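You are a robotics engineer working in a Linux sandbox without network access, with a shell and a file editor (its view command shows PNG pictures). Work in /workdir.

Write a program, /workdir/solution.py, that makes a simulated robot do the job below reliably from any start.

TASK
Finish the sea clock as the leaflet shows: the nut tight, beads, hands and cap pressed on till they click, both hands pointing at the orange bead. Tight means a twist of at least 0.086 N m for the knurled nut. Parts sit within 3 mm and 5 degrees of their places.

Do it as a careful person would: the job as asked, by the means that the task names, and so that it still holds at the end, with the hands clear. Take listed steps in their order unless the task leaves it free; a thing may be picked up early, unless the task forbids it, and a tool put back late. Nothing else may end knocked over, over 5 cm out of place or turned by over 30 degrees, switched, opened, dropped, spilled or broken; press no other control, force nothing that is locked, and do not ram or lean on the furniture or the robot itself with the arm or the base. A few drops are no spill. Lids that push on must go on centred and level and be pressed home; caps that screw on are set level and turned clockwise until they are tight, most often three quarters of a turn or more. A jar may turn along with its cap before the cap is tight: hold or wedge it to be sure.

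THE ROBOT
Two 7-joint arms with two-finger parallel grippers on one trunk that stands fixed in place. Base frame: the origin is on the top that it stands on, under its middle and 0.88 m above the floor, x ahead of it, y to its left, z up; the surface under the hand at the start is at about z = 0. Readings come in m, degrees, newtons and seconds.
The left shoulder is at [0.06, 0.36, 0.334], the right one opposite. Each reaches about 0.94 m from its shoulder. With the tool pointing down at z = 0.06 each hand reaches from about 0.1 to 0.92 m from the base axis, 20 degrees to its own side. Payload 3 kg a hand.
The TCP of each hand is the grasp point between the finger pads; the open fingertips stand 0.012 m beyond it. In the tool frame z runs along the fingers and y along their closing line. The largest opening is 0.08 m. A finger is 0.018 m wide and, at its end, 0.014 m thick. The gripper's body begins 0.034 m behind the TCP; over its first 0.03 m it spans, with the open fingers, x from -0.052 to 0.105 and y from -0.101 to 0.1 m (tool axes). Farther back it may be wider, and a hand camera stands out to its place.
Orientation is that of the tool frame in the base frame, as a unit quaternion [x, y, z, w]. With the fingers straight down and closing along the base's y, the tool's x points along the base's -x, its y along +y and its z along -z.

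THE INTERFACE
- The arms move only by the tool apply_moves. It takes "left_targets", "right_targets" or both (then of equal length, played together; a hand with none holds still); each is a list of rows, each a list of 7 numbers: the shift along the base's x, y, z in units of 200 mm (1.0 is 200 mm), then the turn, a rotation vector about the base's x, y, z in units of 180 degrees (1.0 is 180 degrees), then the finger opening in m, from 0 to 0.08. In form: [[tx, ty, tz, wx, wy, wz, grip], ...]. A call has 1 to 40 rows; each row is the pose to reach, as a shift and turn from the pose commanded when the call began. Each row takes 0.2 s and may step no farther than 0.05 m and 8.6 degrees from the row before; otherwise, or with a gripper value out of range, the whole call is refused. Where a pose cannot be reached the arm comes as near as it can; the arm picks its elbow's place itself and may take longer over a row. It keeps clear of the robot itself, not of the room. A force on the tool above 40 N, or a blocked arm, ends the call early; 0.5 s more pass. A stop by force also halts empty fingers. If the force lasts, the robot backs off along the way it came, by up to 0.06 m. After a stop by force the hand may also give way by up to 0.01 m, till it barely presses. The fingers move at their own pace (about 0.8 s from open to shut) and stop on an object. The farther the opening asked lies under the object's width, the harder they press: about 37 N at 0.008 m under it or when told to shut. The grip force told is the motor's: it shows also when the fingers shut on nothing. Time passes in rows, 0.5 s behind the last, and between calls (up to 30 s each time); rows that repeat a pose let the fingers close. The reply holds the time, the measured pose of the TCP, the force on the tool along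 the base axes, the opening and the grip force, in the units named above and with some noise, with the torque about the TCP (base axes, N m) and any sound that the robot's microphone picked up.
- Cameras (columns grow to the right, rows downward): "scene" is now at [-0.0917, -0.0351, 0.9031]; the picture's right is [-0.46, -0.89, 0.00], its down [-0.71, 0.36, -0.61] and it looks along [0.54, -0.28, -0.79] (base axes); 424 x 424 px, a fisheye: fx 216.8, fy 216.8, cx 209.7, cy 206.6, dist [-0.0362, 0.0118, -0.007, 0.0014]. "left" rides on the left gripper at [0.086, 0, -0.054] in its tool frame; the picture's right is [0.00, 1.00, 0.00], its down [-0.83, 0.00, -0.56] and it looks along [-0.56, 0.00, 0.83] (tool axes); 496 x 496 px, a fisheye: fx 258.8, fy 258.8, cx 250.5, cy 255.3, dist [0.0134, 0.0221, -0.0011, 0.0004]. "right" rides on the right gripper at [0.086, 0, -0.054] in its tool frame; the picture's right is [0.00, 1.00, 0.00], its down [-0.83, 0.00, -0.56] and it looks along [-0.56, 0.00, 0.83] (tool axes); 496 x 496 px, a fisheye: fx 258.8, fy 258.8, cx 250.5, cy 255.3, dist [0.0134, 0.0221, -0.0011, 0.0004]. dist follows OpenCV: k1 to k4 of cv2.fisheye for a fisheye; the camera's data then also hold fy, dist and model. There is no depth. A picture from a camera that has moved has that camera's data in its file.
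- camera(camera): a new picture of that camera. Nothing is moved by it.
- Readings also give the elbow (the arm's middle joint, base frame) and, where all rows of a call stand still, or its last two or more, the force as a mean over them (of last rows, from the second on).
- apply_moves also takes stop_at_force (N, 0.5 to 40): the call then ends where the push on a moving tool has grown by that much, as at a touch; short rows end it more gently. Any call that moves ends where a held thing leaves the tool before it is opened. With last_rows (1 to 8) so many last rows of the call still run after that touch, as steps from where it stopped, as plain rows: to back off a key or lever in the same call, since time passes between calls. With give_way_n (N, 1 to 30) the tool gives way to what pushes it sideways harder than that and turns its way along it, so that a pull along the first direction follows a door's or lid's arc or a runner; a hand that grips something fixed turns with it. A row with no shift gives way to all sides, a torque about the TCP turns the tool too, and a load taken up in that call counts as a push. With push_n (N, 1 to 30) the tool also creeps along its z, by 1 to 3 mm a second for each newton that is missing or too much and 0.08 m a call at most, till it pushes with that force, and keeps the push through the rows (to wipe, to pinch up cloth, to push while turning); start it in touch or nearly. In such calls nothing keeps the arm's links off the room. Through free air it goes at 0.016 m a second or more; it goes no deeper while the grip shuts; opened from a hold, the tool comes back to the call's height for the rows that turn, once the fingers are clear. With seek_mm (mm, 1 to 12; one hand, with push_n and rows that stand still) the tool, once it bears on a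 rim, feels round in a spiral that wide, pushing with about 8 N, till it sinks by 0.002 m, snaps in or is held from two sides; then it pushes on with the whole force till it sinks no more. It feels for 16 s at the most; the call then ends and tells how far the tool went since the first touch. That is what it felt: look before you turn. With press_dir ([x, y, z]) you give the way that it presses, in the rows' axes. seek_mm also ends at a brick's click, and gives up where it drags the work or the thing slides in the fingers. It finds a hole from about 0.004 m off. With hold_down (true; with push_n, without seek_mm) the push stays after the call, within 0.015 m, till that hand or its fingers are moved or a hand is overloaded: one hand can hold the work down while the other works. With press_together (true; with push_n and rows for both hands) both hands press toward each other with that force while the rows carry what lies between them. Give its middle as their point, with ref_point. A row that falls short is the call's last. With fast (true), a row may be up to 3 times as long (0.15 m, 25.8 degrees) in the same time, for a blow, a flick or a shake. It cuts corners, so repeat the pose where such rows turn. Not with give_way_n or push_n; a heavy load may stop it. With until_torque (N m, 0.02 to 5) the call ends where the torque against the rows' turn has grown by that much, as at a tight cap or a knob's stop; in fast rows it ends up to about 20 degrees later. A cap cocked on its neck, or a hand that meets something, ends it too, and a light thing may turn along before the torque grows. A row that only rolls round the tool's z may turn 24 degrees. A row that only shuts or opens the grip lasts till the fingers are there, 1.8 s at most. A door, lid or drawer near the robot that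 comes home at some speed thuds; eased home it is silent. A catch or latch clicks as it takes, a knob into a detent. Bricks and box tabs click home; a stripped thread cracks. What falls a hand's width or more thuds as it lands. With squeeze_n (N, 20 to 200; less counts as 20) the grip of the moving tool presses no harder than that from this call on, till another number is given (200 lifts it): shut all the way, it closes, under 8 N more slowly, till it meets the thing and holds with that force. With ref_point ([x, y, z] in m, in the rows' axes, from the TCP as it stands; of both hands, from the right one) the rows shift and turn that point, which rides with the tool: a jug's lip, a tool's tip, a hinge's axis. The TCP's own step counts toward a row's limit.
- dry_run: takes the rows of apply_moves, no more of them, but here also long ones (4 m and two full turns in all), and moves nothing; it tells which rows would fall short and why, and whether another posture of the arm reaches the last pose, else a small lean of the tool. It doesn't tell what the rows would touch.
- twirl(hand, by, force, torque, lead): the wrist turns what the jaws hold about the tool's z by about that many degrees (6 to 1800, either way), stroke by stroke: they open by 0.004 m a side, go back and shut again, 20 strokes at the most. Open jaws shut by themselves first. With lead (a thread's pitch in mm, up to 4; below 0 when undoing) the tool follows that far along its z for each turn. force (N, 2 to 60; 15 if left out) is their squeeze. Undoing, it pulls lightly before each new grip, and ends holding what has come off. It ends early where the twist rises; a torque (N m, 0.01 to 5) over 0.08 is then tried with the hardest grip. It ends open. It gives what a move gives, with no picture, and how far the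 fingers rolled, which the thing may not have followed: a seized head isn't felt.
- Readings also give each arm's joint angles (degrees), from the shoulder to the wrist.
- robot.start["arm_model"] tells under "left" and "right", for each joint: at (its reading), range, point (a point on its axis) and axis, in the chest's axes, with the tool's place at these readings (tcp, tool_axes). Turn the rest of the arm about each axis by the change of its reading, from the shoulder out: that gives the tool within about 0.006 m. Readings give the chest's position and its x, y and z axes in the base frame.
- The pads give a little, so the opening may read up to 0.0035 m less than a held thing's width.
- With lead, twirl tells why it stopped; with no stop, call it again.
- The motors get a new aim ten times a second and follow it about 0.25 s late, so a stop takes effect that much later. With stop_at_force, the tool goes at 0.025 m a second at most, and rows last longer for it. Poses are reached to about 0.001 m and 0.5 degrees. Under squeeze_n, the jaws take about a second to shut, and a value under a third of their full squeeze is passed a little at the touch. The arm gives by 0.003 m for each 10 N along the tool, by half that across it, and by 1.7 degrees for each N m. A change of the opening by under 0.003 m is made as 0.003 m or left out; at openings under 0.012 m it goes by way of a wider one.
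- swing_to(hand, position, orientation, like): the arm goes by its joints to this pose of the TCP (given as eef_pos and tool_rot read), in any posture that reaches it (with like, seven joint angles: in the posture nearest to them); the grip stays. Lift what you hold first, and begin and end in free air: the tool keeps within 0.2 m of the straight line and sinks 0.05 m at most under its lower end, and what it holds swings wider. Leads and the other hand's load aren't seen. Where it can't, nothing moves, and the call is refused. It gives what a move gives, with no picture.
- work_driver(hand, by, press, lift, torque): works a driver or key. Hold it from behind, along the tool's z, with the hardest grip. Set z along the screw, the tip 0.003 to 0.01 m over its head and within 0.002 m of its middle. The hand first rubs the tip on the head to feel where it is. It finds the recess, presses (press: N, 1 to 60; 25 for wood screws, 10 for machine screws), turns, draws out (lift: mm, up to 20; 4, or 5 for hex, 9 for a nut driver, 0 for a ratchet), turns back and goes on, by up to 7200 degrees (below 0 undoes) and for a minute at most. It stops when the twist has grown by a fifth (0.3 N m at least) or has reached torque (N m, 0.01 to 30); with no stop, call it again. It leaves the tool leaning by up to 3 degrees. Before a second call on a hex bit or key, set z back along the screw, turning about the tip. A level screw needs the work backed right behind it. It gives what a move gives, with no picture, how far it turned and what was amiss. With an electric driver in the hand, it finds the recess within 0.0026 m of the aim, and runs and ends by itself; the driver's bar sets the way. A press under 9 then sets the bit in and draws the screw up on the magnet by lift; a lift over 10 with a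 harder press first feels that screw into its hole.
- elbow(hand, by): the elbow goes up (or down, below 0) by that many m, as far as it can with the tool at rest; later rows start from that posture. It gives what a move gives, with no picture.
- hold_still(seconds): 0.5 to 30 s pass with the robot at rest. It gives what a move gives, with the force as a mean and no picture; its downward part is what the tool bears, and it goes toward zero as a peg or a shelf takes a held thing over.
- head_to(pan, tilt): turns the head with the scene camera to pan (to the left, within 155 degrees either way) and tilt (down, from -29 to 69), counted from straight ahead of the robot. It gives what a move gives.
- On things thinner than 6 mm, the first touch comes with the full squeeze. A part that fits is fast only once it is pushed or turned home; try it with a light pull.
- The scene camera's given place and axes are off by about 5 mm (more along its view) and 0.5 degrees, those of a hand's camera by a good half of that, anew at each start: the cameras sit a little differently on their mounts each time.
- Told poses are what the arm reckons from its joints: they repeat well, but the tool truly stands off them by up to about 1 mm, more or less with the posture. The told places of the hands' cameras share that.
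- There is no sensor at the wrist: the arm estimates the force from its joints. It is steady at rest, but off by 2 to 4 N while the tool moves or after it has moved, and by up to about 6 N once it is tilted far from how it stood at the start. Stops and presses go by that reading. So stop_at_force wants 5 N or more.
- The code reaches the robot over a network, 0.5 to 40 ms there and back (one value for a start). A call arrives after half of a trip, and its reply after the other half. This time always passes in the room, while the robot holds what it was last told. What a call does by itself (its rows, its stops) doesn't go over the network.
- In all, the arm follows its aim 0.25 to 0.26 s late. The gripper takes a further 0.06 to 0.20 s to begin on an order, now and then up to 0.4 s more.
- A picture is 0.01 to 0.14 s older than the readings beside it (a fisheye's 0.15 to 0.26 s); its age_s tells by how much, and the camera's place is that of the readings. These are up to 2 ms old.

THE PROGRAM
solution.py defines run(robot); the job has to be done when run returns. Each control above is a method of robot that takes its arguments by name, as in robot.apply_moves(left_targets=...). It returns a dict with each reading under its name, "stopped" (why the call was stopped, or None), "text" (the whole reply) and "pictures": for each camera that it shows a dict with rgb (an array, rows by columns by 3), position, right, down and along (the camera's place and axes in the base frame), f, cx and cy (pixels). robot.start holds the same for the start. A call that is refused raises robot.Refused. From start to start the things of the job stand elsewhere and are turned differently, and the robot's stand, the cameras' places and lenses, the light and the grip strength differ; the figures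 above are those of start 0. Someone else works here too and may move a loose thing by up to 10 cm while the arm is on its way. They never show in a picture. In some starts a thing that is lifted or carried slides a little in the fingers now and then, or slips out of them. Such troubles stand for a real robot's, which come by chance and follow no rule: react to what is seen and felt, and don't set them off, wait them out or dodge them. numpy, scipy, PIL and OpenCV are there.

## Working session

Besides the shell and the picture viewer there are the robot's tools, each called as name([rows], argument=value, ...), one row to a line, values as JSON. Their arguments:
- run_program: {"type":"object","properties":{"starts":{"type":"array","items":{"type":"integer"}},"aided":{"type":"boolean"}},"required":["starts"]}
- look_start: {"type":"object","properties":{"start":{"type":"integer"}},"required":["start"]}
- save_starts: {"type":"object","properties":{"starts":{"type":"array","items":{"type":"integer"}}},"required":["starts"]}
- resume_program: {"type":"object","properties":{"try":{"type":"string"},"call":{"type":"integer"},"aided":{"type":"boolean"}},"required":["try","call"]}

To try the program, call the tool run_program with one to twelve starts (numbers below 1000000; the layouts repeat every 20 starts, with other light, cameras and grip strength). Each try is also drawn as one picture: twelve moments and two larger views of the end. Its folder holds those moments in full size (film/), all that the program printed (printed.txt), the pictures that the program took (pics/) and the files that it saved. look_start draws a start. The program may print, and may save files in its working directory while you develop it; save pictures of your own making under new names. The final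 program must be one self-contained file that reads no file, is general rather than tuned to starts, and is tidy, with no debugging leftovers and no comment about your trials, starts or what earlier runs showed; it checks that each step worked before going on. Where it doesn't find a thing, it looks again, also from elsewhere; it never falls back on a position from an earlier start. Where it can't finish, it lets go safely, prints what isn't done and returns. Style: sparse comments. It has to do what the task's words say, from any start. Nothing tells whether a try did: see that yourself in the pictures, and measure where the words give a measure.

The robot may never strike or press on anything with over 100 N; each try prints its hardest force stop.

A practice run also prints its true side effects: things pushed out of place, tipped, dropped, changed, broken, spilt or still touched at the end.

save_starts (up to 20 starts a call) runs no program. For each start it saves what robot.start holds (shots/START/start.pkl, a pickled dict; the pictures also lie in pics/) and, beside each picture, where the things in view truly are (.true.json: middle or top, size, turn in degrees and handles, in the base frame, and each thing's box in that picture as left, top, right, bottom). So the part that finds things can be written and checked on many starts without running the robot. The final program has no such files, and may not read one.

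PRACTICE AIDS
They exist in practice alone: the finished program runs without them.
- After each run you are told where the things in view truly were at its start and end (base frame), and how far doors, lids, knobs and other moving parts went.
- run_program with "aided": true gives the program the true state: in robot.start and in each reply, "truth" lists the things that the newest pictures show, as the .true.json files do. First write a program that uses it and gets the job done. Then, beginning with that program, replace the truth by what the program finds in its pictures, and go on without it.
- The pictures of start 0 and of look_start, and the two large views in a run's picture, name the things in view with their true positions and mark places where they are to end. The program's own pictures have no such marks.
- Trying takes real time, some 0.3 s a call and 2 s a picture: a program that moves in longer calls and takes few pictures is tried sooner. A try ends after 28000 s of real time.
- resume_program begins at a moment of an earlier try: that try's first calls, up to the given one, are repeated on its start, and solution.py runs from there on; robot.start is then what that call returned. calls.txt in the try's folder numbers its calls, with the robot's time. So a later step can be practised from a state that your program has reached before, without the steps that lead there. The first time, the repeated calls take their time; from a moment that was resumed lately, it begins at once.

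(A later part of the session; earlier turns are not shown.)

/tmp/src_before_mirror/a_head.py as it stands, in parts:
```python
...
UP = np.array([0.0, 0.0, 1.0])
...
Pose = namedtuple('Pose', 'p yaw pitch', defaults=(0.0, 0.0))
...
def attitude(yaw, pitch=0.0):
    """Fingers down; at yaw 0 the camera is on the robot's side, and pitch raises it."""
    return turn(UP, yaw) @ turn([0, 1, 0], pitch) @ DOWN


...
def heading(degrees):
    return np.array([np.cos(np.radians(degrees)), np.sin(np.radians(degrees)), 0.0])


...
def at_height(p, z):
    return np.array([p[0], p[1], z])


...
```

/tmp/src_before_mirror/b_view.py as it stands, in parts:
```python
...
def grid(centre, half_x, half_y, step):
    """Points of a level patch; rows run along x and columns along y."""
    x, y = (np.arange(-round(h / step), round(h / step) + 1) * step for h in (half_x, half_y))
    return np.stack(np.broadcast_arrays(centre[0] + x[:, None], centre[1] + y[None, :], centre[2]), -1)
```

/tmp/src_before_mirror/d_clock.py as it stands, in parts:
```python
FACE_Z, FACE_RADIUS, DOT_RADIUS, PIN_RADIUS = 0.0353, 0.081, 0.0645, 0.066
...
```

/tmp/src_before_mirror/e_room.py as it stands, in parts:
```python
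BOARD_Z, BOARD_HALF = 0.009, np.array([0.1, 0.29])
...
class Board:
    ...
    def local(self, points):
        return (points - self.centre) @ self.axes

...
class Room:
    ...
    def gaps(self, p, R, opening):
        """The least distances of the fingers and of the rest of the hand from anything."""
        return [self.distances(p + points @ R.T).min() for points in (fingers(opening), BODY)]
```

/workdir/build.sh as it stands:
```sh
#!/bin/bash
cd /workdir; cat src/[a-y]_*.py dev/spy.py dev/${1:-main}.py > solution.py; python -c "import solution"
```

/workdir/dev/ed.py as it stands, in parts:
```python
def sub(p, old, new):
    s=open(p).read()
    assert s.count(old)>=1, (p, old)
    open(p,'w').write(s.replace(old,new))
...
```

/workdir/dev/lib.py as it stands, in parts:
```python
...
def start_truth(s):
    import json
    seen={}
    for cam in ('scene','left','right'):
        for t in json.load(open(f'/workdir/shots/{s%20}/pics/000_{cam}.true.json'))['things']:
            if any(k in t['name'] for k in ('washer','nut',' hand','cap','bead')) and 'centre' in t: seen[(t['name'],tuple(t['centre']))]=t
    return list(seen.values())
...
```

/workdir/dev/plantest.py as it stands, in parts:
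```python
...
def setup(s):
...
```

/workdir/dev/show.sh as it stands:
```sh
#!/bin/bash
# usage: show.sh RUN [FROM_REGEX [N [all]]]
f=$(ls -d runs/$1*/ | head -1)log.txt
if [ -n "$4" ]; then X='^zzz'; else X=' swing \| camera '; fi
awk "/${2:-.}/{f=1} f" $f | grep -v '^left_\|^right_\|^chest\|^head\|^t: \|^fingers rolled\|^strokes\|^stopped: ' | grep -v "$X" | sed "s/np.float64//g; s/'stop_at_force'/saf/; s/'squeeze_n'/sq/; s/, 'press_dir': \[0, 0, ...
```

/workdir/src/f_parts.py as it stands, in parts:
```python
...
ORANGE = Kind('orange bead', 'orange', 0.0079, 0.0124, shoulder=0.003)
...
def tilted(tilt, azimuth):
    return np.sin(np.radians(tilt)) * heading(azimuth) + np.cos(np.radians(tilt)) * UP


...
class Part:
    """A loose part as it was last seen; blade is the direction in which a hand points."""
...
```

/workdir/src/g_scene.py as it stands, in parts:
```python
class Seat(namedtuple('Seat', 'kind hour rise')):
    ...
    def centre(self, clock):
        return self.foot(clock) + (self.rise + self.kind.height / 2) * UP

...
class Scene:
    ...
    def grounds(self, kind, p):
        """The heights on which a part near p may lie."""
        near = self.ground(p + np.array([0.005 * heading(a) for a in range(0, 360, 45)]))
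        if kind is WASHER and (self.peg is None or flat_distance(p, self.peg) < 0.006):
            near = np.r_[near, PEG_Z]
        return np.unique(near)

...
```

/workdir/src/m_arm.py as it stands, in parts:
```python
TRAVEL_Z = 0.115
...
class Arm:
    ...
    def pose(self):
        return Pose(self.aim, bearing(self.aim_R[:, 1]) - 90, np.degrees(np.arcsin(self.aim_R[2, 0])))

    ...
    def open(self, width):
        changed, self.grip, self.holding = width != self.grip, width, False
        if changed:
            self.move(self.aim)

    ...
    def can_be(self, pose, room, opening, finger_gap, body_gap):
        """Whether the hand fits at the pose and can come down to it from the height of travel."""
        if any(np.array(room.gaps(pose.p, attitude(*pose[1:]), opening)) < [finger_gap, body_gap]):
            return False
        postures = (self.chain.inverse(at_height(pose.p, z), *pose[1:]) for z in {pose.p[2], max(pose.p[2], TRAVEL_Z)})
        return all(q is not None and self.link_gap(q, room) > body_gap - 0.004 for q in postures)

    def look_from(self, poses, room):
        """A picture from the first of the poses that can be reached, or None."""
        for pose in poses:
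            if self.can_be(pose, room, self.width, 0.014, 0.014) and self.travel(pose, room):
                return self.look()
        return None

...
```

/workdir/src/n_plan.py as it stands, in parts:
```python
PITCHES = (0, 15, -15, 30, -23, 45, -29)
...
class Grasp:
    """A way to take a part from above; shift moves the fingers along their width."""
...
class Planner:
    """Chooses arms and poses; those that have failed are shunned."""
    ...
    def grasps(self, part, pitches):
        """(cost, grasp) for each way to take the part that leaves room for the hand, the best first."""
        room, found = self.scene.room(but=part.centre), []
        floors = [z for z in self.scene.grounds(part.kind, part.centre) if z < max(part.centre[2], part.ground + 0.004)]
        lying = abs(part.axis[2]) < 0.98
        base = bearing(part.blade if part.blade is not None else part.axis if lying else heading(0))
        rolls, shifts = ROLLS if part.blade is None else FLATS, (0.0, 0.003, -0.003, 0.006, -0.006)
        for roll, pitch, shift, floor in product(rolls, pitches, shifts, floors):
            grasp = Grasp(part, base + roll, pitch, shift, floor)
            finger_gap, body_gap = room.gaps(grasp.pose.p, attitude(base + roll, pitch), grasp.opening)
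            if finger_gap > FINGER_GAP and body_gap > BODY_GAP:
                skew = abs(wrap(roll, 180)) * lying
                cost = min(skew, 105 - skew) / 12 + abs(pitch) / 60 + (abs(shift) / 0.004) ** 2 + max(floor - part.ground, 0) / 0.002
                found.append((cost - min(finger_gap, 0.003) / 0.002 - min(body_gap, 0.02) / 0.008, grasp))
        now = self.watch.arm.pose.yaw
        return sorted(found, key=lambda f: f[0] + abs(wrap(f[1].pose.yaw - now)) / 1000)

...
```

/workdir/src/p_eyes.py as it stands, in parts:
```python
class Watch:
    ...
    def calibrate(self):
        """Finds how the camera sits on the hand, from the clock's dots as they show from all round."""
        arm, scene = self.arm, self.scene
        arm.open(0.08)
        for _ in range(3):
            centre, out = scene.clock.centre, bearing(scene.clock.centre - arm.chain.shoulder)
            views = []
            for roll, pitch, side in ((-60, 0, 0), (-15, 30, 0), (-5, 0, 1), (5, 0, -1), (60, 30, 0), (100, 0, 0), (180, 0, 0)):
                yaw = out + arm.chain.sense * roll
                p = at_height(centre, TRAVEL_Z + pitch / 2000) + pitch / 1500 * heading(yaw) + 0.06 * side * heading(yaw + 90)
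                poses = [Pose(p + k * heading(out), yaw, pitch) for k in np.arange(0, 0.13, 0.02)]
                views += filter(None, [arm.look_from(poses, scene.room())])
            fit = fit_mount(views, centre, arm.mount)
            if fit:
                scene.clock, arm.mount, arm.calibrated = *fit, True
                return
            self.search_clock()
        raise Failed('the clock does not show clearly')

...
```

```bash
cd /workdir && cat > /tmp/t6.py <<'EOF'
import sys; sys.path.insert(0,'/workdir/dev')
from plantest import *
W,sc=setup(0)
print(sc.board.centre, sc.board.yaw, sc.clock.centre)
o=[p for p in sc.parts if p.kind is ORANGE][0]; sc.parts.remove(o)
for t in start_truth(0): print(t['name'], t['centre'], t.get('size'), {k:v for k,v in t.items() if k not in ('name','centre','size','box')})
part=Part(ORANGE,0.7,np.array([0.351,0.2882,0.010]),tilted(45,80)); sc.parts.append(part)
print(part.ground, sc.board.local(part.centre), sc.grounds(ORANGE,part.centre))
room=sc.room(but=part.centre)
P=Planner(W)
print(len(P.grasps(part,PITCHES)))
for pitch in PITCHES:
  for floor in (0,0.009):
    row=[]
    for yaw in range(-180,180,15):
        g=Grasp(part,yaw,pitch,0,floor)
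        f,b=room.gaps(g.pose.p,attitude(yaw,pitch),g.opening)
        row.append('%d/%d'%(f*1000,b*1000))
    print(pitch,floor,g.opening,' '.join(row))
EOF
python /tmp/t6.py; dev/show.sh 039_start20 '= orange' 30
```

```text
[ 0.284 -0.01   0.   ] 0.0 [0.269  0.004  0.0353]
washer [0.353, 0.125, 0.019] [0.023, 0.023, 0.003] {'yaw': -90.0, 'tilt': 0, 'foot_top_z': [0.017, 0.02]}
knurled nut [0.297, 0.125, 0.014] [0.024, 0.024, 0.009] {'yaw': -90.0, 'tilt': 0, 'foot_top_z': [0.009, 0.018]}
short hand [0.219, -0.153, 0.014] [0.016, 0.054, 0.01] {'yaw': 10.0, 'tilt': 0, 'foot_top_z': [0.009, 0.019]}
long hand [0.278, -0.203, 0.014] [0.016, 0.078, 0.01] {'yaw': -169.0, 'tilt': 0, 'foot_top_z': [0.009, 0.019]}
spindle cap [0.245, -0.267, 0.015] [0.013, 0.013, 0.012] {'yaw': -25.0, 'tilt': 0, 'foot_top_z': [0.009, 0.021]}
orange hour bead [0.351, 0.289, 0.009] [0.015, 0.015, 0.012] {'yaw': 3.0, 'tilt': 43, 'foot_top_z': [-0.002, 0.02]}
white hour bead [0.361, 0.162, 0.015] [0.015, 0.015, 0.012] {'yaw': 25.0, 'tilt': 0, 'foot_top_z': [0.009, 0.021]}
white hour bead [0.2, 0.234, 0.015] [0.015, 0.015, 0.012] {'yaw': 41.0, 'tilt': 0, 'foot_top_z': [0.009, 0.021]}
white hour bead [0.213, 0.196, 0.015] [0.015, 0.015, 0.012] {'yaw': 82.0, 'tilt': 0, 'foot_top_z': [0.009, 0.021]}
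2.9794385269680396e-05 [0.067  0.2982 0.01  ] [0.]
0
0 0 0.028 -6/-4 -6/3 -6/-11 -6/-25 -6/-22 -6/-25 0/-11 -6/3 -6/8 -6/-1 -6/-6 -6/-6 -6/3 -6/3 -6/-11 -6/-25 -6/-22 -6/-25 0/-11 -6/3 -6/-4 -6/-13 -6/-13 -6/-13
0 0.009 0.028 1/0 1/4 1/-11 1/-20 1/-21 1/-20 1/-11 1/4 1/11 1/1 1/1 1/1 1/3 1/4 1/-11 1/-20 1/-21 1/-20 1/-11 1/8 1/0 1/-7 1/-9 1/-7
15 0 0.028 -6/8 -6/9 -6/-2 -6/-19 -6/-24 -4/-27 0/-20 -4/-4 -6/0 -6/-3 -6/-3 -6/-9 -6/-4 -6/-4 -6/-20 -6/-27 -4/-24 -3/-19 -2/-15 -3/-11 -4/-6 -6/-8 -6/-8 -6/-3
15 0.009 0.028 1/8 1/9 1/-2 1/-12 1/-21 1/-24 2/-20 1/0 1/2 1/-1 1/0 1/-2 1/-2 1/-1 1/-20 1/-24 1/-21 2/-12 4/-15 2/-11 1/-6 1/-5 1/-4 1/-1
-15 0 0.028 -6/-9 -6/-4 -6/-20 -6/-27 -4/-24 -3/-19 -2/-15 -3/-11 -4/-6 -6/-8 -6/-8 -6/-3 -6/8 -6/9 -6/-2 -6/-19 -6/-24 -4/-27 0/-20 -4/-4 -6/-9 -6/-29 -6/-31 -6/-30
-15 0.009 0.028 1/-5 1/-1 1/-20 1/-24 1/-21 2/-12 4/-15 2/-11 1/-6 1/-2 1/-4 1/-1 1/8 1/9 1/-2 1/-12 1/-21 1/-24 2/-20 1/0 1/-5 1/-23 1/-28 1/-23
30 0 0.028 -6/8 -6/8 -6/5 -6/-15 -6/-24 -2/-34 2/-31 -2/-16 -6/-7 -6/-17 -6/-25 -6/-35 -6/-40 -6/-35 -6/-31 -6/-37 -4/-56 -2/-65 0/-64 -2/-53 -4/-31 -6/-27 -6/-14 -6/-4
30 0.009 0.028 1/8 1/12 1/7 1/-10 1/-21 1/-25 4/-31 1/-15 1/-5 1/-13 1/-25 1/-35 1/-40 1/-35 1/-31 1/-37 1/-56 2/-65 5/-64 2/-53 1/-31 1/-27 1/-14 1/-4
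-23 0 0.028 -6/-15 -6/-10 -6/-26 -6/-30 -5/-34 -3/-42 0/-46 -3/-37 -5/-27 -6/-12 -6/-10 -6/-4 -6/8 -6/11 -6/3 -6/-15 -6/-25 -3/-30 1/-26 -3/-10 -6/-9 -6/-31 -6/-37 -6/-31
-23 0.009 0.028 1/-15 1/-10 1/-26 1/-25 1/-34 2/-42 4/-46 2/-37 1/-27 1/-7 1/-10 1/-4 1/8 1/11 1/3 1/-11 1/-20 1/-25 4/-26 1/-9 1/-9 1/-31 1/-36 1/-31
45 0 0.028 -6/-12 -6/0 -6/1 -6/-9 -4/-23 -1/-38 1/-32 -1/-29 -4/-18 -6/-40 -6/-64 -6/-79 -6/-84 -6/-79 -6/-64 -6/-71 -6/-95 -3/-105 0/-93 -3/-59 -6/-48 -6/-26 -6/-19 -6/-19
45 0.009 0.028 1/-11 1/7 1/7 1/-8 1/-21 3/-35 6/-30 3/-24 1/-17 1/-40 1/-64 1/-79 1/-84 1/-79 1/-64 1/-71 1/-95 1/-105 4/-93 1/-59 1/-48 1/-26 1/-19 1/-19
-29 0 0.028 -6/-37 -6/-32 -6/-30 -6/-34 -4/-53 -2/-62 0/-61 -2/-50 -4/-28 -6/-14 -6/-14 -6/-4 -6/6 -6/6 -6/5 -6/-15 -6/-24 -2/-33 2/-30 -2/-15 -6/-9 -6/-34 -6/-38 -6/-34
-29 0.009 0.028 1/-37 1/-32 1/-30 1/-34 1/-53 2/-62 5/-61 2/-50 1/-28 1/-13 1/-14 1/-4 1/8 1/12 1/7 1/-11 1/-21 1/-25 4/-30 1/-14 1/-9 1/-31 1/-37 1/-32
========= orange bead at 12 o'clock
#154 r t436/773 [261.4,3.3,115.1] y-0.0 p-0.1 F [-0.4,-2.4,-1.0] Tz -0.05 w 79.6  
INSPECT orange bead [351. 289.   8.] 0.84 -> orange bead 0.86 [351.2,288.2,10.0] T45 az 80
SETBACK orange bead at 12 o'clock no arm can take it where it lies
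#165 r t456/796 [342.5,274.7,115.1] y-165.1 p-0.1 F [-1.0,-1.3,0.5] Tz 0.03 w 79.6  
INSPECT orange bead [351. 288.  10.] 0.48 -> orange bead 0.86 [350.8,288.0,10.0] T45 az 80
SETBACK orange bead at 12 o'clock no arm can take it where it lies
#174 r t469/814 [341.3,274.6,114.7] y-164.8 p-0.1 F [0.6,-3.7,0.4] Tz -0.02 w 79.6  
INSPECT orange bead [351. 288.  10.] 0.48 -> orange bead 0.86 [351.1,288.0,10.0] T45 az 80
SETBACK orange bead at 12 o'clock no arm can take it where it lies
#183 r t482/832 [342.6,274.4,115.0] y-164.9 p0.1 F [0.5,-3.0,0.8] Tz -0.02 w 79.6  
INSPECT orange bead [351. 288.  10.] 0.48 -> orange bead 0.86 [351.1,288.0,10.0] T45 az 80
SETBACK orange bead at 12 o'clock no arm can take it where it lies
#192 r t495/851 [342.4,274.5,114.8] y-165.2 p0.0 F [-0.5,-2.3,1.4] Tz 0.08 w 79.6  
INSPECT orange bead [351. 288.  10.] 0.48 -> orange bead 0.88 [351.1,288.0,10.0] T45 az 80
SETBACK orange bead at 12 o'clock no arm can take it where it lies
#201 r t508/870 [342.1,274.7,114.8] y-165.1 p0.2 F [-0.4,-2.4,0.7] Tz -0.02 w 79.6  
INSPECT orange bead [351. 288.  10.] 0.48 -> orange bead 0.85 [350.9,287.9,10.0] T45 az 80
SETBACK orange bead at 12 o'clock no arm can take it where it lies
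#210 r t522/887 [342.1,274.1,114.9] y-165.1 p0.1 F [-1.4,-2.0,0.4] Tz 0.06 w 79.6  
INSPECT orange bead [351. 288.  10.] 0.48 -> orange bead 0.86 [350.9,288.0,10.0] T45 az 80
SETBACK orange bead at 12 o'clock no arm can take it where it lies
#219 r t535/906 [342.3,274.3,114.3] y-165.2 p-0.1 F [0.7,-1.0,0.2] Tz 0.0 w 79.6  
INSPECT orange bead [351. 288.  10.] 0.48 -> orange bead 0.86 [350.8,288.1,10.0] T45 az 80
SETBACK orange bead at 12 o'clock no arm can take it where it lies
#228 r t548/926 [341.7,274.7,115.3] y-164.8 p-0.2 F [1.0,-1.5,0.9] Tz -0.06 w 79.6  
INSPECT orange bead [351. 288.  10.] 0.48 -> orange bead 0.87 [350.8,287.9,10.0] T45 az 80
SETBACK orange bead at 12 o'clock no arm can take it where it lies
#237 r t561/945 [342.0,274.1,115.1] y-165.1 p-0.1 F [0.2,-1.7,1.1] Tz 0.11 w 79.6  
INSPECT orange bead [351. 288.  10.] 0.48 -> orange bead 0.86 [350.9,287.9,10.0] T45 az 80
```

```bash
cd /workdir && ls runs/039_start20 runs/039_start20/pics | head -30; cat dev/lib.py
```

```text
runs/039_start20:
calls.txt
film
film.png
log.txt
pics
printed.txt
solution.py
views.pkl

runs/039_start20/pics:
000_left.json
000_left.png
000_right.json
000_right.png
000_scene.json
000_scene.png
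008_right.json
008_right.png
011_right.json
011_right.png
013_right.json
013_right.png
015_right.json
015_right.png
018_right.json
018_right.png
020_right.json
020_right.png
022_right.json
import glob, pickle, sys, os, time
for f in sorted(glob.glob('/workdir/src/[a-y]_*.py')): exec(compile(open(f).read(), f, 'exec'))
def log(*a): pass
np.set_printoptions(suppress=True, precision=4, linewidth=200)
def save(n, im): cv2.imwrite(n, cv2.cvtColor(np.clip(im,0,255).astype(np.uint8), cv2.COLOR_RGB2BGR) if im.ndim == 3 else np.clip(im,0,255).astype(np.uint8))
def tile(ims, cols):
    h=max(i.shape[0] for i in ims); w=max(i.shape[1] for i in ims)
    rows=(len(ims)+cols-1)//cols
    M=np.zeros((rows*h,cols*w,3),np.uint8)
    for k,i in enumerate(ims):
        if i.ndim==2: i=np.dstack([i]*3)
        M[(k//cols)*h:(k//cols)*h+i.shape[0],(k%cols)*w:(k%cols)*w+i.shape[1]]=np.clip(i,0,255)
    return M
def label(im, t, col=(255,255,0)):
    im=np.ascontiguousarray(np.clip(im,0,255).astype(np.uint8))
    if im.ndim==2: im=np.dstack([im]*3)
    cv2.putText(im,str(t),(2,12),cv2.FONT_HERSHEY_SIMPLEX,0.4,col,1); return im
def load(run): return pickle.load(open(glob.glob(f'/workdir/runs/{run}*/views.pkl')[0],'rb'))
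def truth(v):
    t=v['truth']; return t['things'] if isinstance(t,dict) else t
def views(run):
    L=load(run); meta=L[-1]; out=[]
    for p in L[:-1]:
        st=p['state']; h=p['hand']; hid=np.array(st[h+'_eef_pos'])+fingers(st[h+'_grip_width'])@Rotation.from_quat(st[h+'_tool_rot']).as_matrix().T
        v=View(p,np.r_[meta.get(p['hand'],np.zeros(6)),0][:7],np.split(hid,2)); v.tag=p['tag']; v.pic=p; v.hand=p['hand']; out.append(v)
    return out,meta
def start_truth(s):
    import json
    seen={}
    for cam in ('scene','left','right'):
        for t in json.load(open(f'/workdir/shots/{s%20}/pics/000_{cam}.true.json'))['things']:
            if any(k in t['name'] for k in ('washer','nut',' hand','cap','bead')) and 'centre' in t: seen[(t['name'],tuple(t['centre']))]=t
    return list(seen.values())
def crop(v,p,n=70,zoom=3.5):
    c=v.project(np.array(p,float))
    if not (0<c[0]<496 and 0<c[1]<496): return None
    return cv2.resize(cv2.getRectSubPix(v.rgb,(n,n),tuple(map(float,c)))[::-1,::-1],None,fx=zoom,fy=zoom,interpolation=cv2.INTER_CUBIC)
def draw_fit(v, shape, centre, axis, half=0.017, zoom=2, alike=False):
    p=Patch(v,shape,np.array(axis)[None],centre,half); z=p.outlines[0]/Patch.STEP+len(p.rgb)//2*(1+1j)
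    im=np.ascontiguousarray(np.clip(cv2.resize(np.dstack([p.alike*255]*3) if alike else p.rgb*1.25,None,fx=zoom,fy=zoom),0,255).astype(np.uint8))
    for q in z: cv2.circle(im,(int((q.real+.5)*zoom),int((q.imag+.5)*zoom)),1,(0,255,0),-1)
    return im
def tilt_of(axis): return round(float(np.degrees(np.arccos(np.clip(axis[2],-1,1)))))
KIND={'white hour bead':WHITE,'orange hour bead':ORANGE,'spindle cap':CAP,'washer':WASHER,'short hand':SHORT,'long hand':LONG,'knurled nut':NUT}
def hub(t):
    c=np.array(t['centre'])
    return c - heading(t['yaw'] + 90) * (t['size'][1] / 2 - 0.008) if 'hand' in t['name'] else c
Part.__str__ = lambda p: '%s %.2f %s T%d%s%s' % (p.kind.name, p.score, np.round(p.centre * 1000, 1).tolist(), np.degrees(np.arccos(np.clip(p.axis[2], -1, 1))), '' if p.upright else ' az %d' % bearing(p.axis), '' if p.blade is None else ' pt %.1f' % bearing(p.blade))
def pics(run):
    """Views from the pics folder and the log; each has .n (call number), .k (index), .hand."""
    import json, re
    d=glob.glob(f'/workdir/runs/{run}')[0]; L=open(d+'/log.txt').read().split('\n'); mounts={}; w={'l':.08,'r':.08}; cams=[]; last='r'
    for l in L:
        m=re.match(r'\s+#(\d+) camera (\w) (\d+)',l)
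        if m: cams.append((int(m[1]),m[2],w[m[2]])); last=m[2]
        m=re.match(r'\s+#\d+ \w+ (\w) .* w ([\d.]+)',l)
        if m: w[m[1]]=float(m[2])/1000
        if l.startswith('CALIB'):
            x=[float(t) for t in re.findall(r'-?\d+\.?\d*',l)]; mounts[last]=np.r_[np.array(x[4:7])/1000,np.radians(x[7:10]),x[10]/1000]
    F=sorted(f for f in glob.glob(d+'/pics/*.png') if not os.path.basename(f).startswith('000_'))
    class Lazy(list):
        def __getitem__(s,k):
            if isinstance(k,slice): return [s[i] for i in range(*k.indices(len(s)))]
            n,h,width=cams[k]; f=F[k]; p=json.load(open(f[:-3]+'json')); p['rgb']=cv2.imread(f)[...,::-1]
            C=np.column_stack([p['right'],p['down'],p['along']]); R=C@np.array([[0,1,0],[-.8273,0,-.5617],[-.5617,0,.8273]]); tcp=np.array(p['position'])-R@EYE
            v=View(p,mounts.get(h,np.zeros(7)),np.split(tcp+fingers(width)@R.T,2)); v.n,v.k,v.hand,v.tcp=n,k,h,tcp; return v
    return Lazy(cams)
```

```bash
cd /workdir && cat dev/ed.py && python - <<'EOF'
import sys; sys.path.insert(0,'dev')
from ed import *
sub('src/n_plan.py',"""        floors = [z for z in self.scene.grounds(part.kind, part.centre) if z < max(part.centre[2], part.ground + 0.004)]
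""","""        floors = [z for z in (0, BOARD_Z, FACE_Z) if part.ground - 0.0085 < z < max(part.centre[2], part.ground + 0.004)]
""")
EOF
cat > /tmp/t7.py <<'EOF'
import sys; sys.path.insert(0,'/workdir/dev')
from plantest import *
W,sc=setup(10)
print(sc.board.centre, sc.board.yaw, sc.clock.centre, sc.clock.noon)
room=sc.room(); centre=sc.clock.centre
for arm in W.arms:
  print(arm.hand)
  for pitch in (0,15,30):
    for yaw in range(-180,180,30):
        best=None
        for d in sorted(grid([0,0,0],0.1,0.1,0.02).reshape(-1,3),key=np.linalg.norm):
            p=at_height(centre,TRAVEL_Z+pitch/2000)+pitch/1500*heading(yaw)+d
            if arm.can_be(Pose(p,yaw,pitch),room,0.08,0.014,0.014): best=d; break
        print(pitch,yaw,None if best is None else np.round(best[:2]*1000), end=' | ')
    print()
EOF
python /tmp/t7.py
```

```text
def sub(p, old, new):
    s=open(p).read()
    assert s.count(old)>=1, (p, old)
    open(p,'w').write(s.replace(old,new))
def between(p, a, b, new):
    s=open(p).read(); i=s.index(a); j=s.index(b,i) if b else len(s)
    open(p,'w').write(s[:i]+new+s[j:])
[0.284 0.29  0.   ] 0.0 [0.257  0.307  0.0353] 183.0
right
0 -180 [0. 0.] | 0 -150 [0. 0.] | 0 -120 [20.  0.] | 0 -90 [20.  0.] | 0 -60 None | 0 -30 [20.  0.] | 0 0 [20.  0.] | 0 30 [0. 0.] | 0 60 [20.  0.] | 0 90 [20.  0.] | 0 120 [0. 0.] | 0 150 [0. 0.] | 
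15 -180 [ 20. -40.] | 15 -150 [40.  0.] | 15 -120 [ 20. -20.] | 15 -90 [  0. -20.] | 15 -60 [0. 0.] | 15 -30 [0. 0.] | 15 0 [0. 0.] | 15 30 [0. 0.] | 15 60 [20.  0.] | 15 90 [ 40. -40.] | 15 120 [ 40. -40.] | 15 150 [ 40. -40.] | 
30 -180 [ 60. -80.] | 30 -150 [ 40. -40.] | 30 -120 [ 20. -20.] | 30 -90 [0. 0.] | 30 -60 [0. 0.] | 30 -30 [0. 0.] | 30 0 [0. 0.] | 30 30 [0. 0.] | 30 60 [  0. -40.] | 30 90 [ 60. -80.] | 30 120 [  80. -100.] | 30 150 [100. -60.] | 
left
0 -180 [100. -40.] | 0 -150 [100. -40.] | 0 -120 [100. -40.] | 0 -90 [100. -40.] | 0 -60 [100. -40.] | 0 -30 [100. -40.] | 0 0 [100. -40.] | 0 30 [100. -40.] | 0 60 [100. -40.] | 0 90 [100. -40.] | 0 120 None | 0 150 [100. -40.] | 
15 -180 [ 100. -100.] | 15 -150 [100. -80.] | 15 -120 [100. -40.] | 15 -90 [ 80. -20.] | 15 -60 [ 40. -40.] | 15 -30 [ 40. -20.] | 15 0 [ 40. -20.] | 15 30 [60.  0.] | 15 60 [80.  0.] | 15 90 [100.   0.] | 15 120 None | 15 150 None | 
30 -180 None | 30 -150 [  80. -100.] | 30 -120 [ 60. -60.] | 30 -90 [40.  0.] | 30 -60 [0. 0.] | 30 -30 [0. 0.] | 30 0 [0. 0.] | 30 30 [0. 0.] | 30 60 [40.  0.] | 30 90 [80. 20.] | 30 120 [  80. -100.] | 30 150 None | 
```

View /workdir/runs/039_start30/film.png

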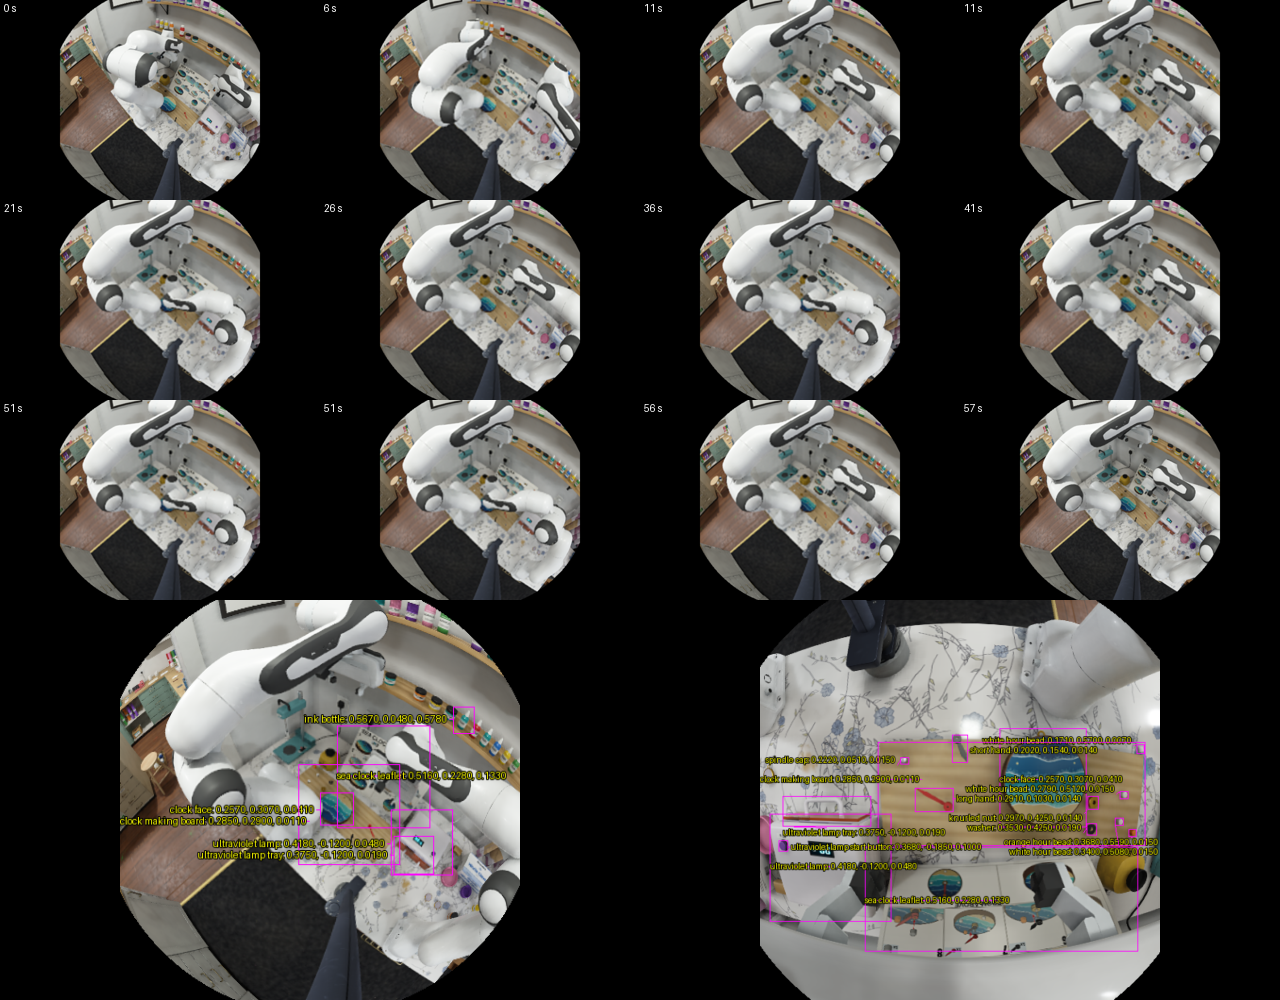

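```bash
cd /workdir && python - <<'EOF'
import sys; sys.path.insert(0,'dev')
from ed import *
sub('src/p_eyes.py',"""                poses = [Pose(p + k * heading(out), yaw, pitch) for k in np.arange(0, 0.13, 0.02)]
                views += filter(None, [arm.look_from(poses, scene.room())])
""","""                views += filter(None, [arm.look_from([Pose(p + shift, yaw, pitch) for shift in shifts], scene.room())])
""")
sub('src/p_eyes.py',"""        arm.open(0.08)
        for _ in range(3):
            centre, out""","""        arm.open(0.08)
        shifts = sorted(grid(0 * UP, 0.1, 0.1, 0.02).reshape(-1, 3), key=np.linalg.norm)
        for _ in range(3):
            centre, out""")
EOF
./build.sh; python dev/plantest.py 10 0
```

```text
10 [284. 290.] 0 wa:l-23/-23>r0 nu:l30/30>r0 or:l-23/-23>r-23 wh:l0/0>r15 wh:l30/30>r0 wh:l15/15>r0 sh:r0 lo:r0 ca:r0 49s
0 [284. -10.] 0 wa:r0 nu:r0 or:r0 wh:r0 wh:r0 wh:r0 sh:l0 lo:l0 ca:l0 5s
```

run_program(starts=[40,50], aided=true)

```text
start 40: the program ran to its end; ended at 861 s after 504 calls; force stops 0; side effects: none; picture: runs/040_start40/film.png
truly, at the start (base frame, m): clock face middle [0.269, 0.004, 0.041], turned 94.0 degrees; washer middle [0.353, 0.125, 0.019], turned -90.0 degrees; knurled nut middle [0.297, 0.125, 0.014], turned -90.0 degrees; short hand middle [0.219, -0.153, 0.014], turned 10.0 degrees; long hand middle [0.278, -0.203, 0.014], turned -169.0 degrees; spindle cap middle [0.245, -0.267, 0.015], turned -25.0 degrees; orange hour bead middle [0.351, 0.289, 0.009], turned 3.0 degrees; white hour bead middle [0.361, 0.162, 0.015], turned 25.0 degrees; white hour bead middle [0.2, 0.234, 0.015], turned 41.0 degrees; white hour bead middle [0.213, 0.196, 0.015], turned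 82.0 degrees; resin stirrer head middle [0.396, 0.45, 0.299], slid to 0.0 (shut 0.0, open 0.11); sea clock leaflet middle [0.515, -0.078, 0.133], turned -91.0 degrees; resin stirrer paddle middle [0.348, 0.45, 0.184], turned to 0.0 degrees (shut 0.0, open 360.0); paint shaker plug middle [0.673, 0.15, 0.24], turned -90.0 degrees; resin stirrer plug middle [0.673, 0.35, 0.24], turned -90.0 degrees; paint shaker rubber cup middle [0.453, 0.23, 0.082], slid to -0.0 (shut 0.0, open 0.004)
truly, at the end (base frame, m): clock face middle [0.265, 0.001, 0.041], turned 101.0 degrees; knurled nut middle [0.265, 0.001, 0.042], turned -132.0 degrees; short hand middle [0.246, -0.003, 0.052], turned 101.0 degrees; long hand middle [0.235, -0.005, 0.062], turned 101.0 degrees; spindle cap middle [0.265, 0.001, 0.073], turned -115.0 degrees; orange hour bead middle [0.2, -0.012, 0.041], turned 142.0 degrees; white hour bead middle [0.278, -0.064, 0.041], turned -79.0 degrees; white hour bead middle [0.33, 0.014, 0.041], turned -78.0 degrees; white hour bead middle [0.252, 0.066, 0.041], turned -176.0 degrees; ink bottle middle [0.565, -0.397, 0.578], turned -108.0 degrees; ink bottle middle [0.568, -0.35, 0.578], turned -110.0 degrees; ink bottle middle [0.569, -0.303, 0.578], turned -58.0 degrees; ink bottle middle [0.567, -0.445, 0.578], turned -112.0 degrees; ink bottle middle [0.567, -0.252, 0.578], turned -100.0 degrees; resin stirrer head middle [0.396, 0.45, 0.299], slid to 0.0 (shut 0.0, open 0.11); resin stirrer paddle middle [0.348, 0.45, 0.184], turned to 0.0 degrees (shut 0.0, open 360.0)
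truly, parts that move: resin stirrer head slides from 0 (shut) to 110 (open) mm: 0 at the start, 0 to 0 on the way, 0 at the end; resin stirrer paddle turns from 0 (shut) to 360 (open) degrees: 0 at the start, 0 to 0 on the way, 0 at the end; paint shaker rubber cup slides from 0 (shut) to 4 (open) mm: -0 at the start, -0 to -0 on the way, -0 at the end; resin stirrer power switch turns from 0 (shut) to 40 (open) degrees: -0 at the start, -0 to -0 on the way, -0 at the end; resin bench first stack first drawer slides from 0 (shut) to 380 (open) mm: 0 at the start, 0 to 0 on the way, 0 at the end; ultraviolet lamp tray slides from 0 (shut) to 130 (open) mm: 0 at the start, 0 to 0 on the way, 0 at the end; ultraviolet lamp start button slides from 0 (shut) to 3 (open) mm: -0 at the start, -0 to -0 on the way, -0 at the end
short hand: it is no longer there
cap: it is no longer there
The clock is finished.

start 50: the program ran to its end; ended at 10110 s after 6655 calls; force stops 0; side effects: none; picture: runs/040_start50/film.png
truly, at the start (base frame, m): clock face middle [0.257, 0.307, 0.041], turned 93.0 degrees; washer middle [0.353, 0.425, 0.019], turned -90.0 degrees; knurled nut middle [0.297, 0.425, 0.014], turned -90.0 degrees; short hand middle [0.202, 0.154, 0.014], turned -67.0 degrees; long hand middle [0.291, 0.103, 0.014], turned 151.0 degrees; spindle cap middle [0.222, 0.051, 0.015], turned 11.0 degrees; orange hour bead middle [0.368, 0.559, 0.015], turned 77.0 degrees; white hour bead middle [0.34, 0.508, 0.015], turned 34.0 degrees; white hour bead middle [0.171, 0.57, 0.007], turned 126.0 degrees; white hour bead middle [0.279, 0.512, 0.015], turned 64.0 degrees; paint shaker plug middle [0.673, 0.45, 0.24], turned -90.0 degrees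; paint shaker rubber cup middle [0.453, 0.53, 0.082], slid to -0.0 (shut 0.0, open 0.004); ink bottle middle [0.567, 0.048, 0.578], turned -100.0 degrees; ink bottle middle [0.569, -0.003, 0.578], turned -58.0 degrees; ink bottle middle [0.568, -0.05, 0.578], turned -110.0 degrees; resin stirrer plug middle [0.673, 0.65, 0.24], turned -90.0 degrees
truly, at the end (base frame, m): clock face middle [0.257, 0.304, 0.041], turned 92.0 degrees; washer middle [0.257, 0.303, 0.036], turned -144.0 degrees; knurled nut middle [0.257, 0.304, 0.042], turned -54.0 degrees; short hand middle [0.203, 0.154, 0.014], turned -67.0 degrees; long hand middle [0.291, 0.103, 0.014], turned 151.0 degrees; spindle cap middle [0.222, 0.051, 0.015], turned 11.0 degrees; orange hour bead middle [0.191, 0.301, 0.041], turned -84.0 degrees; white hour bead middle [0.254, 0.37, 0.041], turned -69.0 degrees; white hour bead middle [0.251, 0.237, 0.044], turned 134.0 degrees; white hour bead middle [0.323, 0.306, 0.041], turned 131.0 degrees; ink bottle middle [0.567, -0.193, 0.578], turned -91.0 degrees; ink bottle middle [0.567, -0.145, 0.578], turned -112.0 degrees; ink bottle middle [0.565, -0.097, 0.578], turned -108.0 degrees; ink bottle middle [0.568, -0.05, 0.578], turned -110.0 degrees; ink bottle middle [0.567, 0.048, 0.578], turned -100.0 degrees; ink bottle middle [0.569, -0.003, 0.578], turned -58.0 degrees
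truly, parts that move: paint shaker rubber cup slides from 0 (shut) to 4 (open) mm: -0 at the start, -0 to -0 on the way, -0 at the end; resin stirrer head slides from 0 (shut) to 110 (open) mm: 0 at the start, 0 to 0 on the way, 0 at the end; ultraviolet lamp start button slides from 0 (shut) to 3 (open) mm: -0 at the start, -0 to -0 on the way, -0 at the end; ultraviolet lamp tray slides from 0 (shut) to 130 (open) mm: 0 at the start, 0 to 0 on the way, 0 at the end; resin stirrer power switch turns from 0 (shut) to 40 (open) degrees: -0 at the start, -0 to -0 on the way, -0 at the end; resin stirrer paddle turns from 0 (shut) to 360 (open) degrees: 0 at the start, 0 to 0 on the way, 0 at the end; resin bench first stack first drawer slides from 0 (shut) to 380 (open) mm: 0 at the start, 0 to 0 on the way, 0 at the end
white bead at 6 o'clock: it is no longer there
white bead at 9 o'clock: the fingers shut on nothing
white bead at 9 o'clock: the fingers shut on nothing
white bead at 9 o'clock: it was not found
white bead at 9 o'clock: it does not come to stand upright
white bead at 9 o'clock: the fingers shut on nothing
white bead at 9 o'clock: the fingers shut on nothing
white bead at 9 o'clock: it was not found
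white bead at 9 o'clock: the fingers shut on nothing
white bead at 9 o'clock: the fingers shut on nothing
white bead at 9 o'clock: it was not found
white bead at 9 o'clock: it does not come to stand upright
white bead at 9 o'clock: the fingers shut on nothing
white bead at 9 o'clock: the fingers shut on nothing
Stopped: it would not go on
Not done: white bead at 9 o'clock, short hand, long hand, cap
```

```bash
cd /workdir && grep -n '=====\|PICK\|SETBACK\|CALIB\|FELT\|END' runs/040_start50/log.txt | cut -c1-220 | head -90
```

```text
28:CALIB [256.83 306.67  35.3 ] -176.56 [ 1.5   0.84 -0.92] [-0.32  0.12  0.02] -0.71 7 45 0.2
29:========= washer
68:CALIB [257.8  306.59  35.3 ] -176.62 [ 1.58  0.02 -0.2 ] [ 0.07  0.19 -0.14] -0.09 7 39 0.38
101:PICK right washer 0.83 [353.3, 424.9, 18.5] T0 [350.7 423.4  29.4] (-150.0, 15) END [348.  199.4  23.9] (0, 15)
125:PICK right washer 0.86 [344.0, 198.9, 10.5] T0 [344.  198.9  22.2] (-15.0, 0) END [257.8 306.6  48.5] (135, 0)
148:========= nut
158:PICK left nut 0.77 [297.3, 424.4, 13.5] T0 [297.3 424.4  25.9] (35.0, 30) END [285.  179.4  26.4] (-90, 30)
184:PICK right nut 0.73 [285.1, 178.7, 13.5] T0 [285.1 178.7  24.5] (-25.0, 0) END [256.8 306.6  53.8] (135, 0)
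238:FELT -0.1
243:========= orange bead at 12 o'clock
254:PICK left orange bead 0.68 [368.4, 558.6, 15.2] T0 [368.4 558.6  25.6] (0.0, -23) END [285.  179.4  26.1] (90, -23)
282:PICK right orange bead 0.91 [285.3, 178.5, 15.2] T0 [285.3 178.5  25.6] (55.0, -23) END [192.2 299.9  51.9] (165, -23)
307:========= white bead at 3 o'clock
325:PICK left white bead 0.93 [340.4, 507.9, 15.2] T0 [340.4 507.9  24.5] (-25.0, 0) END [345.  179.4  25. ] (0, 0)
355:PICK right white bead 0.84 [345.0, 178.9, 15.2] T0 [345.  178.9  24.9] (155.0, 15) END [253.7 369.8  51.2] (30, 15)
381:========= white bead at 6 o'clock
396:PICK left white bead 0.94 [278.9, 511.6, 15.2] T0 [278.9 511.6  24.9] (-10.0, 15) END [345.  179.4  25.4] (0, 15)
428:PICK right white bead 0.84 [344.2, 178.4, 15.2] T0 [344.2 178.4  24.5] (-20.0, 0) END [324.4 308.3  50.8] (30, 0)
436:SETBACK white bead at 6 o'clock it is no longer there
499:PICK right white bead 0.86 [263.6, 141.7, 15.2] T0 [263.6 141.7  24.5] (-30.0, 0) END [324.8 307.9  50.8] (30, 0)
522:========= white bead at 9 o'clock
602:PICK left white bead 0.30 [171.8, 570.0, 6.2] T0 [171.8 570.   16.9] (10.0, 30) END [284.8 179.7  26.4] (-90, 30)
633:PICK right white bead 0.83 [289.3, 181.1, 16.5] T90 az 105 [289.3 181.1  23. ] (105.00000000000001, 0) END [287.  177.5  24.9] (135, -29)
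745:PICK right white bead 0.95 [278.1, 194.8, 15.2] T180 az -180 [278.1 194.8  25.6] (130.0, -23) END [291.9 172.9  24.8] (-45, 45)
776:PICK right white bead 0.64 [287.6, 181.8, 16.5] T90 az 150 [287.6 181.8  23. ] (-30.0, 0) END [288.3 176.5  24.8] (-45, 45)
805:PICK right white bead 0.93 [274.0, 188.9, 15.2] T180 az -180 [274.  188.9  25.6] (130.0, -23) END [291.9 172.9  24.8] (-45, 45)
836:PICK right white bead 0.63 [280.8, 176.1, 15.2] T0 [280.8 176.1  24.5] (-45.0, 0) END [262.5 237.7  50.8] (-120, 0)
1174:PICK left white bead 0.30 [270.0, 585.2, 6.2] T0 [270.  588.2  16.9] (-90.0, 30) END [349.  179.7  26.4] (180, 30)
1183:SETBACK white bead at 9 o'clock the fingers shut on nothing
1364:PICK left white bead 0.30 [181.4, 35.4, 6.2] T0 [175.4  35.4  15.5] (0.0, 0) END [339.6 179.7  25. ] (0, 0)
1373:SETBACK white bead at 9 o'clock the fingers shut on nothing
1906:SETBACK white bead at 9 o'clock it was not found
2872:SETBACK white bead at 9 o'clock it does not come to stand upright
3510:PICK left white bead 0.30 [182.3, 54.4, 6.2] T0 [176.3  54.4  15.9] (0.0, 15) END [339.6 179.4  25.4] (0, 15)
3519:SETBACK white bead at 9 o'clock the fingers shut on nothing
3791:PICK left white bead 0.30 [181.3, 35.6, 6.2] T0 [175.3  35.6  15.9] (0.0, 15) END [339.4 179.6  25.4] (0, 15)
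3800:SETBACK white bead at 9 o'clock the fingers shut on nothing
4157:SETBACK white bead at 9 o'clock it was not found
4487:PICK left white bead 0.30 [295.3, 585.6, 6.2] T0 [295.3 591.6  15.5] (90.0, 0) END [352.  179.7  25. ] (0, 0)
4497:SETBACK white bead at 9 o'clock the fingers shut on nothing
4935:PICK left white bead 0.30 [311.8, 589.9, 6.2] T0 [311.8 592.9  15.5] (90.0, 0) END [348.6 179.   25. ] (0, 0)
4945:SETBACK white bead at 9 o'clock the fingers shut on nothing
5519:SETBACK white bead at 9 o'clock it was not found
6734:SETBACK white bead at 9 o'clock it does not come to stand upright
7126:PICK right white bead 0.30 [207.0, -6.4, 6.2] T0 [207.   -9.4  16.6] (-90.0, -23) END [348.1 179.3  26.1] (0, -23)
7137:SETBACK white bead at 9 o'clock the fingers shut on nothing
7615:PICK left white bead 0.30 [181.4, 52.6, 6.2] T0 [175.4  52.6  15.5] (0.0, 0) END [339.6 179.4  25. ] (0, 0)
7624:SETBACK white bead at 9 o'clock the fingers shut on nothing
7630:END 1300.299245458 11014.059373617172
```

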